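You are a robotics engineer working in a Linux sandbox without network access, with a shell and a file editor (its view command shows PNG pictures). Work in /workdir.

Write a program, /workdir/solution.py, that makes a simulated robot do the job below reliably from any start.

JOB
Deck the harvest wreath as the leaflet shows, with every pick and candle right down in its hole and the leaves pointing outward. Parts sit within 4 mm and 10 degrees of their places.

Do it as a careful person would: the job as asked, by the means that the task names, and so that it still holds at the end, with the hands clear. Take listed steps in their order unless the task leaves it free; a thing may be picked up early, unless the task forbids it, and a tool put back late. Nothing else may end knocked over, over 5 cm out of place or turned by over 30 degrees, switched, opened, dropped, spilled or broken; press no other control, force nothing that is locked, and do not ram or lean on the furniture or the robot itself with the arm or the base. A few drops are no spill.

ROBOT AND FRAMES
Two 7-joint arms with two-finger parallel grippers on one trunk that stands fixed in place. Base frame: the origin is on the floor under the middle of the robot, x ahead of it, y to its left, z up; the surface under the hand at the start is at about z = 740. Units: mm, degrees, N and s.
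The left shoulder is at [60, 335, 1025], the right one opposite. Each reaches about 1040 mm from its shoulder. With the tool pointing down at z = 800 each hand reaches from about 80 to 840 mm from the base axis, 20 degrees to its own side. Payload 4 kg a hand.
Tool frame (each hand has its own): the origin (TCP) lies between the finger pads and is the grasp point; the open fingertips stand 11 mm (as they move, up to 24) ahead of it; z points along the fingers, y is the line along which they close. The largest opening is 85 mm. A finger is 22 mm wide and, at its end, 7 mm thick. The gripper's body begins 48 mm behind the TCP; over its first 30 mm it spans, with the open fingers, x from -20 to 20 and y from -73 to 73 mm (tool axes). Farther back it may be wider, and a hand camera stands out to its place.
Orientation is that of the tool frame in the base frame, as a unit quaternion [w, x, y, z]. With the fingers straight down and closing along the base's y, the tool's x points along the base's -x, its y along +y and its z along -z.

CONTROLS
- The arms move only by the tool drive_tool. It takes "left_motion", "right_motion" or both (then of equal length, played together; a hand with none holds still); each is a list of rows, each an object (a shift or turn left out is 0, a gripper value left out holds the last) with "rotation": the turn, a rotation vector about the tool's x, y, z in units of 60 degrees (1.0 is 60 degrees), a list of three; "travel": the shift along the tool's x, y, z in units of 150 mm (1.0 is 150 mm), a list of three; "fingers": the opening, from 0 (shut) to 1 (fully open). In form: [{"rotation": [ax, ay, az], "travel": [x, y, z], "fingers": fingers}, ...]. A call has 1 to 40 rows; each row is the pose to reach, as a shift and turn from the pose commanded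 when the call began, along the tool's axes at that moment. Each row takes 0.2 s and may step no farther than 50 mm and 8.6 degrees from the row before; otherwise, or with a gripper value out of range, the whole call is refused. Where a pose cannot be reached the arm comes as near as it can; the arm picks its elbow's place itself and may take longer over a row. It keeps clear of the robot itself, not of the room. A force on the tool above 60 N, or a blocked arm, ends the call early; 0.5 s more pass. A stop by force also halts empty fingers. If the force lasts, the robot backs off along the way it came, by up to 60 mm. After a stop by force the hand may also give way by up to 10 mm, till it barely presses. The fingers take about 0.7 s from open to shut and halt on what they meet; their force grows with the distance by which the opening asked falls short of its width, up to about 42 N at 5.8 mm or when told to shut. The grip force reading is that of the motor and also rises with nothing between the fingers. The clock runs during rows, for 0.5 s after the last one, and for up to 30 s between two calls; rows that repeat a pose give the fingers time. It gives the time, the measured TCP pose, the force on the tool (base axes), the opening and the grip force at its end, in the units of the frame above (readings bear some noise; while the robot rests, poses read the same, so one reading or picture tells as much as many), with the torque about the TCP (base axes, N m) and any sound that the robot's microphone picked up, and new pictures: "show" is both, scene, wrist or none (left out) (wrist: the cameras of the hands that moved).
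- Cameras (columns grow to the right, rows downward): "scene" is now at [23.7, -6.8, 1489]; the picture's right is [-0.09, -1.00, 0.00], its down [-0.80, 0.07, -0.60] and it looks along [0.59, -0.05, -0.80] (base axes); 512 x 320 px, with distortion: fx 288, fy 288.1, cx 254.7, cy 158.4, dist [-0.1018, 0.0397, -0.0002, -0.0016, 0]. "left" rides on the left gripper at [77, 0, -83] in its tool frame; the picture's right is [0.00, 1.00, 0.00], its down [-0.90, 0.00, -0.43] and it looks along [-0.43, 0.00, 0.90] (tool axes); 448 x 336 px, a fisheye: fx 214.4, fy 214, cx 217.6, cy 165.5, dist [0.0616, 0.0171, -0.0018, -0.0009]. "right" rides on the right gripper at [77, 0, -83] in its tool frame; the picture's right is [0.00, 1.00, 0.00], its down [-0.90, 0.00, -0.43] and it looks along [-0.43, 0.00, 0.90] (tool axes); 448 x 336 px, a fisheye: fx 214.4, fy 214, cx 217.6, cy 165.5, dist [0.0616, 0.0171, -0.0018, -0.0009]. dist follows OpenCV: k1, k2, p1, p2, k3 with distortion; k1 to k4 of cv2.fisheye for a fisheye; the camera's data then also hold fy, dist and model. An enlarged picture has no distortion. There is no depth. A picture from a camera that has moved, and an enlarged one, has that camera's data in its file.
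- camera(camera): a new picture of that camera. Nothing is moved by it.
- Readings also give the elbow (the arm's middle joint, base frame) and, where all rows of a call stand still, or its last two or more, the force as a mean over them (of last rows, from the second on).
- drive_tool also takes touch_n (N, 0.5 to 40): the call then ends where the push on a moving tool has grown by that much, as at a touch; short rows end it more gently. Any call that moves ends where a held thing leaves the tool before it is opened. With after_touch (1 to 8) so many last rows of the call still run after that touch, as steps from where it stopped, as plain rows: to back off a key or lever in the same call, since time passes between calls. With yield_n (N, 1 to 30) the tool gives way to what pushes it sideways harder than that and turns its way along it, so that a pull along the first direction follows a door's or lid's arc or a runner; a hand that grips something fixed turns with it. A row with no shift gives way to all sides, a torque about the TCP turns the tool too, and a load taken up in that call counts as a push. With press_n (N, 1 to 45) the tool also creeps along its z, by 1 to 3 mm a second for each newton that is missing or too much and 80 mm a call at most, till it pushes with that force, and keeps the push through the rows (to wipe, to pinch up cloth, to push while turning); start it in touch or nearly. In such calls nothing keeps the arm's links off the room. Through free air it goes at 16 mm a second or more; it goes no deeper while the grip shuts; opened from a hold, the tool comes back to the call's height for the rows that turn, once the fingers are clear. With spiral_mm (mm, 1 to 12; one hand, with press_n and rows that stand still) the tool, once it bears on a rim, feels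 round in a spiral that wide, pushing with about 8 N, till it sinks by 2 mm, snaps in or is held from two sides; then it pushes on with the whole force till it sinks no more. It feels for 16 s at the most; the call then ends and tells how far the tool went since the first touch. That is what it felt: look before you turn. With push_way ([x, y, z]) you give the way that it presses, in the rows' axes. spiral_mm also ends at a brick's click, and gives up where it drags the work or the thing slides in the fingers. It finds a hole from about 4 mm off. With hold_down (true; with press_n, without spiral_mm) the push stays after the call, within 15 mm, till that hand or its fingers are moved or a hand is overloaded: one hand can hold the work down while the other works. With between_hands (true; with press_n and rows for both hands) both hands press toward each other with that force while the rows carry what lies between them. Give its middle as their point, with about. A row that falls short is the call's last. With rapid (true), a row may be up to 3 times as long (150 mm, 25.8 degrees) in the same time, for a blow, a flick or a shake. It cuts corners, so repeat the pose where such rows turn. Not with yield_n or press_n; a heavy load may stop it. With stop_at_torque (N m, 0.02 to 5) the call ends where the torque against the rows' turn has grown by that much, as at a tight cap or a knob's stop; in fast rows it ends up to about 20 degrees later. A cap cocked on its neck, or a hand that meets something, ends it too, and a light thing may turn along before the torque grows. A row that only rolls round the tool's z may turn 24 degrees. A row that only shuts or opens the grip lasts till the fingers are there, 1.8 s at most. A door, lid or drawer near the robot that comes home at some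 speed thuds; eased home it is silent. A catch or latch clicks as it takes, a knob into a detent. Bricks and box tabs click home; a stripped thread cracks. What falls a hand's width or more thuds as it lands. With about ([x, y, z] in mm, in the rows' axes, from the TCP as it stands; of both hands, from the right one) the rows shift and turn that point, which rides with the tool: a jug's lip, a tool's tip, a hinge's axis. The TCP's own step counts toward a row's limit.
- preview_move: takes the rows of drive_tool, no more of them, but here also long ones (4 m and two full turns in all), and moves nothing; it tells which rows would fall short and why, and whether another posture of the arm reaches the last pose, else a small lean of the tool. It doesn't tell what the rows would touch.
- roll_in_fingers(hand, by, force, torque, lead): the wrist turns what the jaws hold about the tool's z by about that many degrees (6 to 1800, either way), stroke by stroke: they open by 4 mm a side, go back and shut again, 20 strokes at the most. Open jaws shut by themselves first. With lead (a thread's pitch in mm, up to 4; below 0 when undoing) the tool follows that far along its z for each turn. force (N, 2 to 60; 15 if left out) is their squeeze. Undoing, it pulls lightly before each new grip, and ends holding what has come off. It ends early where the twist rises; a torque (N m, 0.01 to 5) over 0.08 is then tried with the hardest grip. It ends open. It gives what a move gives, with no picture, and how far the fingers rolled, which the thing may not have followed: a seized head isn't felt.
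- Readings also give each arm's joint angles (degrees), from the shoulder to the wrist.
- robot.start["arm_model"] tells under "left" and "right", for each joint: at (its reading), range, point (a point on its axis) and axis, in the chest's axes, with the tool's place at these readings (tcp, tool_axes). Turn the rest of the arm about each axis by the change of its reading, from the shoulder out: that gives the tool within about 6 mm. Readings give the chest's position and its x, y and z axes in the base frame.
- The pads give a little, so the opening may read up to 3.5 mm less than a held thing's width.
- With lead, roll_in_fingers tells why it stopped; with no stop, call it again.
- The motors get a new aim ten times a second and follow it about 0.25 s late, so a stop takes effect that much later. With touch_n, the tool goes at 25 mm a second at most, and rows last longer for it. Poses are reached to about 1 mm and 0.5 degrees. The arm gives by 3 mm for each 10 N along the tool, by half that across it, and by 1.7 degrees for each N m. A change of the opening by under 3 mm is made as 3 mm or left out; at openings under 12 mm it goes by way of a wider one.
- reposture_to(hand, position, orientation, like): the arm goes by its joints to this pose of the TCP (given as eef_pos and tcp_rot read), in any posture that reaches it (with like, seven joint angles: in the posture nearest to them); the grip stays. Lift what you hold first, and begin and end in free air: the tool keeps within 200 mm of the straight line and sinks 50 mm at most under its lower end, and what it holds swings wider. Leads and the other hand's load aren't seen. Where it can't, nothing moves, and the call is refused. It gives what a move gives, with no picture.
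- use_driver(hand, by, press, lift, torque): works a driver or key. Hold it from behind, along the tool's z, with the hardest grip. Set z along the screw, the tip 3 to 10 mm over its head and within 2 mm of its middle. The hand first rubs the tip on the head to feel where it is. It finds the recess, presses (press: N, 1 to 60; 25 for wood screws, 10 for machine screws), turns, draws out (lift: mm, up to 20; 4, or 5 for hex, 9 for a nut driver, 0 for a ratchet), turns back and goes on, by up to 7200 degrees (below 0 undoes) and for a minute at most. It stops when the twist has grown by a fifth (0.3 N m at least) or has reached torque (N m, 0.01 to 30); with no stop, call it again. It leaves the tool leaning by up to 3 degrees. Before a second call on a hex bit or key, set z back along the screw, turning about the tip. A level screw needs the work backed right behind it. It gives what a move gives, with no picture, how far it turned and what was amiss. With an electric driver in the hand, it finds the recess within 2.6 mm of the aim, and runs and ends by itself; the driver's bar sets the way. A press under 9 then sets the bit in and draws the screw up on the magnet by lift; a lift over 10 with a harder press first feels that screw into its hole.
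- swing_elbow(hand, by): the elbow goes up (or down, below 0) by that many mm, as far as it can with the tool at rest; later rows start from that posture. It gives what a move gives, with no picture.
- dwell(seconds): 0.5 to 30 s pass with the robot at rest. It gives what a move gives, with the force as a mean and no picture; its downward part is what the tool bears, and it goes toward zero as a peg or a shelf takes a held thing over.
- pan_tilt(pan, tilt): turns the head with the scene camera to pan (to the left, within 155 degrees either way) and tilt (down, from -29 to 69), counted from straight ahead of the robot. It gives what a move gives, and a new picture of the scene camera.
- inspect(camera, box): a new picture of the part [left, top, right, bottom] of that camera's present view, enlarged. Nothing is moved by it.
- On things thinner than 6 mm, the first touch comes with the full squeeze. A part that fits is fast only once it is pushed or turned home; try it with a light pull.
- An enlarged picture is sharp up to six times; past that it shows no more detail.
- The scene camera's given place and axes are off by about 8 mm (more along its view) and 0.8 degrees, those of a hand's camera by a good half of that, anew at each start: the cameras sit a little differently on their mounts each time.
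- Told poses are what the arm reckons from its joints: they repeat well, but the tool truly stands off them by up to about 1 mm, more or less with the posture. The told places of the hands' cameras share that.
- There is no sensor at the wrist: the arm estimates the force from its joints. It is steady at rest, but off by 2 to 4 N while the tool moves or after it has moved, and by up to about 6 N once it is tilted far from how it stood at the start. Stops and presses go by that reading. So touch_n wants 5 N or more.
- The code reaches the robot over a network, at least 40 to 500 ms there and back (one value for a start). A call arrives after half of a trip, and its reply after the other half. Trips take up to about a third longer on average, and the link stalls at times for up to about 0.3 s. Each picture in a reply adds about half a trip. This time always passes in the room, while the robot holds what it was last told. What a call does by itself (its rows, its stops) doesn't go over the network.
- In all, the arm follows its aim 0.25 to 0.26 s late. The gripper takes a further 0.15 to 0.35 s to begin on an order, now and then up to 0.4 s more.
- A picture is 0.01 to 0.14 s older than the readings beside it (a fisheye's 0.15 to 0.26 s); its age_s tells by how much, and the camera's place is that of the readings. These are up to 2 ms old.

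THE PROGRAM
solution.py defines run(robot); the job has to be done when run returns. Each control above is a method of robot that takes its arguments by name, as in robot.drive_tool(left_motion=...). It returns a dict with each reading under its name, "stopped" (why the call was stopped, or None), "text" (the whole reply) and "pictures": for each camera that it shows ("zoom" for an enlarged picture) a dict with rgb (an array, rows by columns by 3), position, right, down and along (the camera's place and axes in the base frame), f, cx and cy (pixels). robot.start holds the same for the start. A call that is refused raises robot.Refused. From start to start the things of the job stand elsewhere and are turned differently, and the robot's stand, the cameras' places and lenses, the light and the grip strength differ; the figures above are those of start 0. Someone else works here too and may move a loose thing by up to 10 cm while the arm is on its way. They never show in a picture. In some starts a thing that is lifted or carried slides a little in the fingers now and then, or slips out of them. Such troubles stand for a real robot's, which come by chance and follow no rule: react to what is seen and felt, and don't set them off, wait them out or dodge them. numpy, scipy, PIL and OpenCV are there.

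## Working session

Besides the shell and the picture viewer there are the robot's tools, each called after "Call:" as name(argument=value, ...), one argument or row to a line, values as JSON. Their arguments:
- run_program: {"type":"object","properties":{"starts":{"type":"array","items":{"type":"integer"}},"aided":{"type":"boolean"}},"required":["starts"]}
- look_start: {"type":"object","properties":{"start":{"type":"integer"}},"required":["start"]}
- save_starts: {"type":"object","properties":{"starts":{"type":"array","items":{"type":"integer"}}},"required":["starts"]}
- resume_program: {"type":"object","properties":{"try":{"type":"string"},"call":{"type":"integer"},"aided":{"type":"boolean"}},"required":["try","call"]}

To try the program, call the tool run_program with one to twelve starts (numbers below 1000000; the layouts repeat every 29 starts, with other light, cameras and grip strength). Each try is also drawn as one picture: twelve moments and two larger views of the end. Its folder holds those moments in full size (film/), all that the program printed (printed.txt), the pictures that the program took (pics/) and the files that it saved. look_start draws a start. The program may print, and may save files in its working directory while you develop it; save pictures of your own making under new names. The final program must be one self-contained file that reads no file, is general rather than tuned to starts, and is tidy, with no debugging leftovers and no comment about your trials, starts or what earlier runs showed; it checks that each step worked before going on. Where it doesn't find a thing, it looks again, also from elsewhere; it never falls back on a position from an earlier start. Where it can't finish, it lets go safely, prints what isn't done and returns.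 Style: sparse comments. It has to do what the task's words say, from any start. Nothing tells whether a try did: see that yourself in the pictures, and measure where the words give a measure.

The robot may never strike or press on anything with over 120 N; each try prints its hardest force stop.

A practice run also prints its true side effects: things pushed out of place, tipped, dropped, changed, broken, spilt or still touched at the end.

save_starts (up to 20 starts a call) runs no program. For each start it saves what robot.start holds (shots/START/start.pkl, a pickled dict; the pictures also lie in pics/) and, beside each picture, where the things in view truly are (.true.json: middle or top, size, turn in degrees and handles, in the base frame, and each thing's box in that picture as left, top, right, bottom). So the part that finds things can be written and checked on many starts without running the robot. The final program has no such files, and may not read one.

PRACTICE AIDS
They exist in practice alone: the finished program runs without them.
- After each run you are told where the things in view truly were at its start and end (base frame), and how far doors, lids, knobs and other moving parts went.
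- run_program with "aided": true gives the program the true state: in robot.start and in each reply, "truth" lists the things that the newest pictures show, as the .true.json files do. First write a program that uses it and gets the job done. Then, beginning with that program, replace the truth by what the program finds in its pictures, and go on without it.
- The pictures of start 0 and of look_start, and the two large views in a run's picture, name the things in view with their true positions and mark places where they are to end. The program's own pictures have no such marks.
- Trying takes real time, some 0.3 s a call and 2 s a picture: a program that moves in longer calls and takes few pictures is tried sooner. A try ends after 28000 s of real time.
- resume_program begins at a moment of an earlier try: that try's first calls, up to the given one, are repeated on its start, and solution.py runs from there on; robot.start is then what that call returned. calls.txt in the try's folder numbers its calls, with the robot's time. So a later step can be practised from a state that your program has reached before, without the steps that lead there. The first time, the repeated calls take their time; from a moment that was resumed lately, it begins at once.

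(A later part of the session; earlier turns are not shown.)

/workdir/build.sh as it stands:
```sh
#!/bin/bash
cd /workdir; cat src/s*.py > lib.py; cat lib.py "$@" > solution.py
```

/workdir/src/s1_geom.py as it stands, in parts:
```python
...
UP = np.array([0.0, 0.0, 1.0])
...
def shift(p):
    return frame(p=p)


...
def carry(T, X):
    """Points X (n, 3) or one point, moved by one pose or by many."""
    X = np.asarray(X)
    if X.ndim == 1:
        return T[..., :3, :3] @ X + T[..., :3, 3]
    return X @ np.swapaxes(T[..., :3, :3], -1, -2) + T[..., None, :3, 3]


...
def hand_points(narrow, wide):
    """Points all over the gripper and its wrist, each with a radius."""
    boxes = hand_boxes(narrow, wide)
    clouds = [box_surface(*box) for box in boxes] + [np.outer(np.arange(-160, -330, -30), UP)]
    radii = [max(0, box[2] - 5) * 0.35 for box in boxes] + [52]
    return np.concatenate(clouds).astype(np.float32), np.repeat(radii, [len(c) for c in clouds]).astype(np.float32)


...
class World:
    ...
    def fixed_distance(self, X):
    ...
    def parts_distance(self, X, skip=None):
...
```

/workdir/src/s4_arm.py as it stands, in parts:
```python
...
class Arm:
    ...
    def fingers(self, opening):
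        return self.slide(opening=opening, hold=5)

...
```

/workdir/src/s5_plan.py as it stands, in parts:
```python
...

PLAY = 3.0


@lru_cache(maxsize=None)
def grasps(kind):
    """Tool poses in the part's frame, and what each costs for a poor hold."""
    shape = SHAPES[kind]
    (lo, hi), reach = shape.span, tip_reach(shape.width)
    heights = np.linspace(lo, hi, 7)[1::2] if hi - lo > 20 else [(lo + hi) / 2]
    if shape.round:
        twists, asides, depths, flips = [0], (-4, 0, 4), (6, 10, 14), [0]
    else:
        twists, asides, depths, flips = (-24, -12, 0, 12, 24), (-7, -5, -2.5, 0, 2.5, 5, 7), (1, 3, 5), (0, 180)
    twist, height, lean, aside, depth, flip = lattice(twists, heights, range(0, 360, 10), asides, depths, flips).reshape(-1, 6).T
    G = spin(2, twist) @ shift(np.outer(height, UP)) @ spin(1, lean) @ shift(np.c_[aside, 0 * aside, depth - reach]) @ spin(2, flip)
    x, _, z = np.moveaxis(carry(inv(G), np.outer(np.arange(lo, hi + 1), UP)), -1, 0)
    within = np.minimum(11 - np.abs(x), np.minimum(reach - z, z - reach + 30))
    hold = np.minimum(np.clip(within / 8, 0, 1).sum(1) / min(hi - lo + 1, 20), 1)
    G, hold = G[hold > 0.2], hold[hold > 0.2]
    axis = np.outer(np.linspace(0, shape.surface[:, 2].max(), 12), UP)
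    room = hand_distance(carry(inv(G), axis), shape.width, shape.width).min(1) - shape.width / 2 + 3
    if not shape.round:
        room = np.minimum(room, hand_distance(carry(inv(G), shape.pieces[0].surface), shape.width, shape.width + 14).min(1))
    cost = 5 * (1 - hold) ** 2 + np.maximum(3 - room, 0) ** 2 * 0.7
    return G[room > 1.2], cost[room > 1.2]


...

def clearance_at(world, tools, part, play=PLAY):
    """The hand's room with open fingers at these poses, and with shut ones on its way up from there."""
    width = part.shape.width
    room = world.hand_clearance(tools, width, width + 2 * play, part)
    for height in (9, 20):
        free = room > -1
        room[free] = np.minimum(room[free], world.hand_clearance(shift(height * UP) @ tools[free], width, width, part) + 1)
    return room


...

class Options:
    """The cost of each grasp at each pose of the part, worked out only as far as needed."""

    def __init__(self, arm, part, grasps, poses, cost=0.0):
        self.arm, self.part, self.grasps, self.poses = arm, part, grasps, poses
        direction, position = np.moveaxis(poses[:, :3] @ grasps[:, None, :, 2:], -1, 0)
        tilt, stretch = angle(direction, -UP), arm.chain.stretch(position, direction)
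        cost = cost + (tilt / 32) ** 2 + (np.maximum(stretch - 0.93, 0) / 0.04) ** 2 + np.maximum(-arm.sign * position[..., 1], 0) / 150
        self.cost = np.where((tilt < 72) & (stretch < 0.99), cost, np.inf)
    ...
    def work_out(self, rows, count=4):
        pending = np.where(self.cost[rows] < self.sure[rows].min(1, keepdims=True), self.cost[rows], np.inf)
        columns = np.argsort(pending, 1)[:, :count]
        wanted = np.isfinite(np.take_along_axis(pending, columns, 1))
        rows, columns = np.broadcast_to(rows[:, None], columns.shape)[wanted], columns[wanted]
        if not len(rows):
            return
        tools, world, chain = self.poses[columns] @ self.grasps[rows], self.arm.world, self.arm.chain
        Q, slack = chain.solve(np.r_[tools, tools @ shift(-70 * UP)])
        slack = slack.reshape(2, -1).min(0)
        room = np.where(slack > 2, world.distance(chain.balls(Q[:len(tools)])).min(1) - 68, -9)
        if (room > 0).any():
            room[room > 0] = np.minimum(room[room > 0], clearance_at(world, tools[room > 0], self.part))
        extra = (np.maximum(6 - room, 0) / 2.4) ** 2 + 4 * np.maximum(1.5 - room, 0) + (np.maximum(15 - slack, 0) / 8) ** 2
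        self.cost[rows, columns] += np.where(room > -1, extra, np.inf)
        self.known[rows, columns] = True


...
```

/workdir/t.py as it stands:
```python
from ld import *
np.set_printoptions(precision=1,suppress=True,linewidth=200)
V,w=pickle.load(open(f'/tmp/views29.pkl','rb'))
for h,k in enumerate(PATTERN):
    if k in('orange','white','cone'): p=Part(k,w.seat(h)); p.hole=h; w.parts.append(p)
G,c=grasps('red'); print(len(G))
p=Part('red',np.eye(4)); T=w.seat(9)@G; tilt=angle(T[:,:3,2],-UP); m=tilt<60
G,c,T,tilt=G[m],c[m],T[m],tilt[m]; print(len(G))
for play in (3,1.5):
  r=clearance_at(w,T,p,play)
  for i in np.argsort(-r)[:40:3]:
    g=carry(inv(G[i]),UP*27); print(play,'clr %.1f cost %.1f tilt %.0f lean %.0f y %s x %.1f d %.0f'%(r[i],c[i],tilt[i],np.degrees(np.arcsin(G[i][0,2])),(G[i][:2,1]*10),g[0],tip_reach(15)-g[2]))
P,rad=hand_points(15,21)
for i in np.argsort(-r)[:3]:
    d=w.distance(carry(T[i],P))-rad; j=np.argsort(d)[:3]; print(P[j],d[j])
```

```bash
cd /workdir && export OMP_NUM_THREADS=1 OPENBLAS_NUM_THREADS=1 && python - <<'EOF'
s=open('src/s5_plan.py').read()
s=s.replace("PLAY = 3.0\n\n\n","")
s=s.replace("(-24, -12, 0, 12, 24), (-7, -5, -2.5, 0, 2.5, 5, 7), (1, 3, 5), (0, 180)","(-12, 0, 12), (-8, -7, -5.5, -3, 0, 3, 5.5, 7, 8), (1, 3, 5, 7), (0, 180)")
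s=s.replace("within / 8, 0, 1","within / 10, 0, 1")
s=s.replace("G, hold = G[hold > 0.2], hold[hold > 0.2]","G, hold = G[hold > 0.12], hold[hold > 0.12]")
s=s.replace('''    cost = 5 * (1 - hold) ** 2 + np.maximum(3 - room, 0) ** 2 * 0.7
    return G[room > 1.2], cost[room > 1.2]''','''    cost = 3 * np.log(hold.max() / hold) + np.maximum(1.5 - room, 0) ** 2
    return G[room > -0.5], cost[room > -0.5]''')
a=s.index("def clearance_at"); b=s.index("class Options")
s=s[:a]+'''def room_at(world, tools, part, play):
    """The hand's room around this part. Fixed things may come nearer than other parts, but must not be touched."""
    points, radii = hand_points(round(part.shape.width), round(part.shape.width + 2 * play))
    X = carry(tools.astype(np.float32), points)
    fixed, loose = ((d.reshape(X.shape[:-1]) - radii).min(-1)
                    for d in (world.fixed_distance(X.reshape(-1, 3)), world.parts_distance(X.reshape(-1, 3), part)))
    return np.minimum(2 * fixed - 1.5, loose + 1)


def clearance_at(world, tools, part):
    """The room with open fingers at these poses, and with shut ones on the way up from there."""
    room = room_at(world, tools, part, 2)
    for height in (9, 20):
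        free = room > -2.5
        if free.any():
            room[free] = np.minimum(room[free], room_at(world, shift(height * UP) @ tools[free], part, 0))
    return room


def opening_at(world, tool, part):
    """The opening that leaves the most room on both faces of the fingers."""
    plays = np.array([7, 5.5, 4, 3, 2])
    rooms = np.array([room_at(world, tool, part, play) for play in plays])
    return part.shape.width + 2 * plays[np.argmax(np.minimum(plays, rooms) + 0.05 * plays)]


'''+s[b:]
s=s.replace("extra = (np.maximum(6 - room, 0) / 2.4) ** 2 + 4 * np.maximum(1.5 - room, 0) +","extra = (np.maximum(6 - room, 0) / 2.6) ** 2 + 2 * np.maximum(-room, 0) +")
s=s.replace("np.where(room > -1, extra, np.inf)","np.where(room > -2.5, extra, np.inf)")
open('src/s5_plan.py','w').write(s)
EOF
./build.sh; sed -i 's/^for play in (3,1.5):/for play in (2,):/; s/r=clearance_at(w,T,p,play)/r=clearance_at(w,T,p)/; s/np.argsort(-r)\[:40:3\]/np.argsort(c-1.5*r)[:30]/' t.py; python t.py; python tp.py 29 51 | grep -v "^candle"
```

```text
2424
274
2 clr -1.0 cost 2.3 tilt 0 lean 0 y [ 0. 10.] x -7.0 d 7
2 clr -1.0 cost 2.3 tilt 0 lean 0 y [  0. -10.] x 7.0 d 7
2 clr -0.8 cost 2.8 tilt 0 lean 0 y [ 0. 10.] x -7.0 d 5
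2 clr -0.8 cost 2.8 tilt 0 lean 0 y [  0. -10.] x 7.0 d 5
2 clr -1.0 cost 2.7 tilt 10 lean -10 y [ 0. 10.] x -8.0 d 7
2 clr -1.0 cost 2.7 tilt 10 lean -10 y [  0. -10.] x 8.0 d 7
2 clr -0.8 cost 3.0 tilt 10 lean -10 y [ 0. 10.] x -8.0 d 5
2 clr -0.8 cost 3.0 tilt 10 lean -10 y [  0. -10.] x 8.0 d 5
2 clr -1.0 cost 2.8 tilt 0 lean 0 y [  0. -10.] x 8.0 d 7
2 clr -1.0 cost 2.8 tilt 0 lean 0 y [ 0. 10.] x -8.0 d 7
2 clr -1.0 cost 3.0 tilt 10 lean 10 y [ 0. 10.] x -7.0 d 5
2 clr -1.0 cost 3.0 tilt 10 lean 10 y [  0. -10.] x 7.0 d 5
2 clr -0.8 cost 3.3 tilt 0 lean 0 y [  0. -10.] x 8.0 d 5
2 clr -0.8 cost 3.3 tilt 0 lean 0 y [ 0. 10.] x -8.0 d 5
2 clr -0.8 cost 3.7 tilt 10 lean 10 y [ 0. 10.] x -7.0 d 3
2 clr -0.8 cost 3.7 tilt 10 lean 10 y [  0. -10.] x 7.0 d 3
2 clr -1.0 cost 3.4 tilt 10 lean -10 y [ 0. 10.] x -7.0 d 7
2 clr -1.0 cost 3.4 tilt 10 lean -10 y [  0. -10.] x 7.0 d 7
2 clr -0.8 cost 3.8 tilt 20 lean -20 y [ 0. 10.] x -8.0 d 7
2 clr -0.8 cost 3.8 tilt 20 lean -20 y [  0. -10.] x 8.0 d 7
2 clr -1.0 cost 3.4 tilt 0 lean 0 y [ 0. 10.] x -7.0 d 3
2 clr -1.0 cost 3.4 tilt 0 lean 0 y [  0. -10.] x 7.0 d 3
2 clr -1.0 cost 3.5 tilt 10 lean -10 y [ 0. 10.] x -8.0 d 3
2 clr -1.0 cost 3.5 tilt 10 lean -10 y [  0. -10.] x 8.0 d 3
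2 clr -0.8 cost 3.8 tilt 10 lean -10 y [ 0. 10.] x -7.0 d 5
2 clr -0.8 cost 3.8 tilt 10 lean -10 y [  0. -10.] x 7.0 d 5
2 clr -1.0 cost 3.7 tilt 10 lean 10 y [ 0. 10.] x -5.5 d 5
2 clr -1.0 cost 3.7 tilt 10 lean 10 y [  0. -10.] x 5.5 d 5
2 clr -1.0 cost 3.8 tilt 10 lean 10 y [ 0. 10.] x -8.0 d 5
2 clr -1.0 cost 3.8 tilt 10 lean 10 y [  0. -10.] x 8.0 d 5
[[-8.  24.  13.9]
 [-8.  24.  18.2]
 [-8.  24.   9.6]] [-2.1 -2.  -1.6]
[[  8.  -24.   13.9]
 [  8.  -24.   18.2]
 [  4.  -24.   13.9]] [-2.1 -2.  -1.6]
[[-8.  24.  13.9]
 [-8.  24.   9.6]
 [-8.  24.  18.2]] [-2.2 -1.9 -1.8]
== 29 ring [606.7  -5.4] n 16
orange t  3 r tilt  3 clr 22.5 play 7 | x +0 d 10 | 8 tilt  0 clr  4.6 0.5s
orange t  5 l tilt  5 clr 39.0 play 7 | x +0 d  6 | 0 tilt 10 clr  8.9 0.4s
white  t  2 l tilt  2 clr  8.7 play 7 | x -0 d 10 | 12 tilt  0 clr  4.6 0.6s
white  t 64 r tilt 45 clr  4.7 play 4 | x +4 d  6 | 4 tilt 20 clr  3.0 1.8s
cone   t  4 r tilt  4 clr 13.9 play 7 | x -0 d 10 | 3 tilt  0 clr  5.2 0.2s
cone   t  3 l tilt  3 clr 14.6 play 7 | x -0 d 10 | 11 tilt  0 clr 10.2 0.2s
cone   t  1 r tilt  1 clr 16.5 play 7 | x -0 d 10 | 7 tilt  0 clr 15.2 0.2s
cone   t  3 l tilt  7 clr 11.6 play 7 | x -0 d 10 | 15 tilt 10 clr 11.2 0.2s
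red    t 36 l tilt 26 clr 12.2 play 7 | x -8 d  3 | 9 tilt 10 clr -0.2 2.5s
red    t 57 r tilt 48 clr 14.9 play 7 | x -8 d  3 | 1 tilt 10 clr -0.2 2.0s
yellow t  2 l tilt  2 clr  4.6 play 7 | x -7 d  5 | 13 tilt  0 clr -0.8 2.3s
yellow t 56 r tilt 36 clr  7.3 play 7 | x -7 d  3 | 5 tilt 20 clr -2.5 0.8s
== 51 ring [ 604.6 -114.4] n 16
orange t 26 l tilt 26 clr  8.0 play 7 | x +0 d 10 | 8 tilt  0 clr  4.6 0.6s
orange t  1 r tilt  1 clr 39.0 play 7 | x -0 d 10 | 0 tilt  0 clr  4.6 0.5s
white  t  3 r tilt  3 clr  7.0 play 7 | x -0 d 10 | 4 tilt  0 clr  4.6 0.6s
white  t  2 l tilt  2 clr  9.5 play 7 | x -0 d 10 | 12 tilt  0 clr  4.6 0.6s
cone   t  2 l tilt  2 clr 13.2 play 7 | x -0 d 10 | 11 tilt  0 clr 12.8 0.2s
cone   t  0 l tilt 10 clr 11.6 play 7 | x +0 d 10 | 7 tilt 10 clr 10.5 0.2s
cone   t  7 r tilt  3 clr 14.1 play 7 | x +0 d 10 | 3 tilt 10 clr 11.2 0.2s
cone   t  2 r tilt  8 clr 11.1 play 7 | x -0 d 10 | 15 tilt 10 clr 14.0 0.2s
red    t153 r tilt 47 clr -1.8 play 2 | x +8 d  1 | None tilt 60 clr 17.7 3.8s
red    t100 r tilt 40 clr 39.0 play 7 | x -5 d  1 | 1 tilt 60 clr -0.8 2.4s
red    t 47 l tilt 37 clr 10.8 play 7 | x -8 d  3 | 9 tilt 10 clr -0.2 1.5s
yellow t 35 l tilt  6 clr -2.2 play 2 | x -6 d  1 | None tilt 25 clr 12.0 7.2s
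yellow t 55 r tilt 45 clr  5.0 play 7 | x +7 d  3 | 13 tilt 10 clr -0.8 3.4s
yellow t 65 r tilt 56 clr  8.7 play 7 | x -7 d  3 | 5 tilt 10 clr -0.8 1.4s
```

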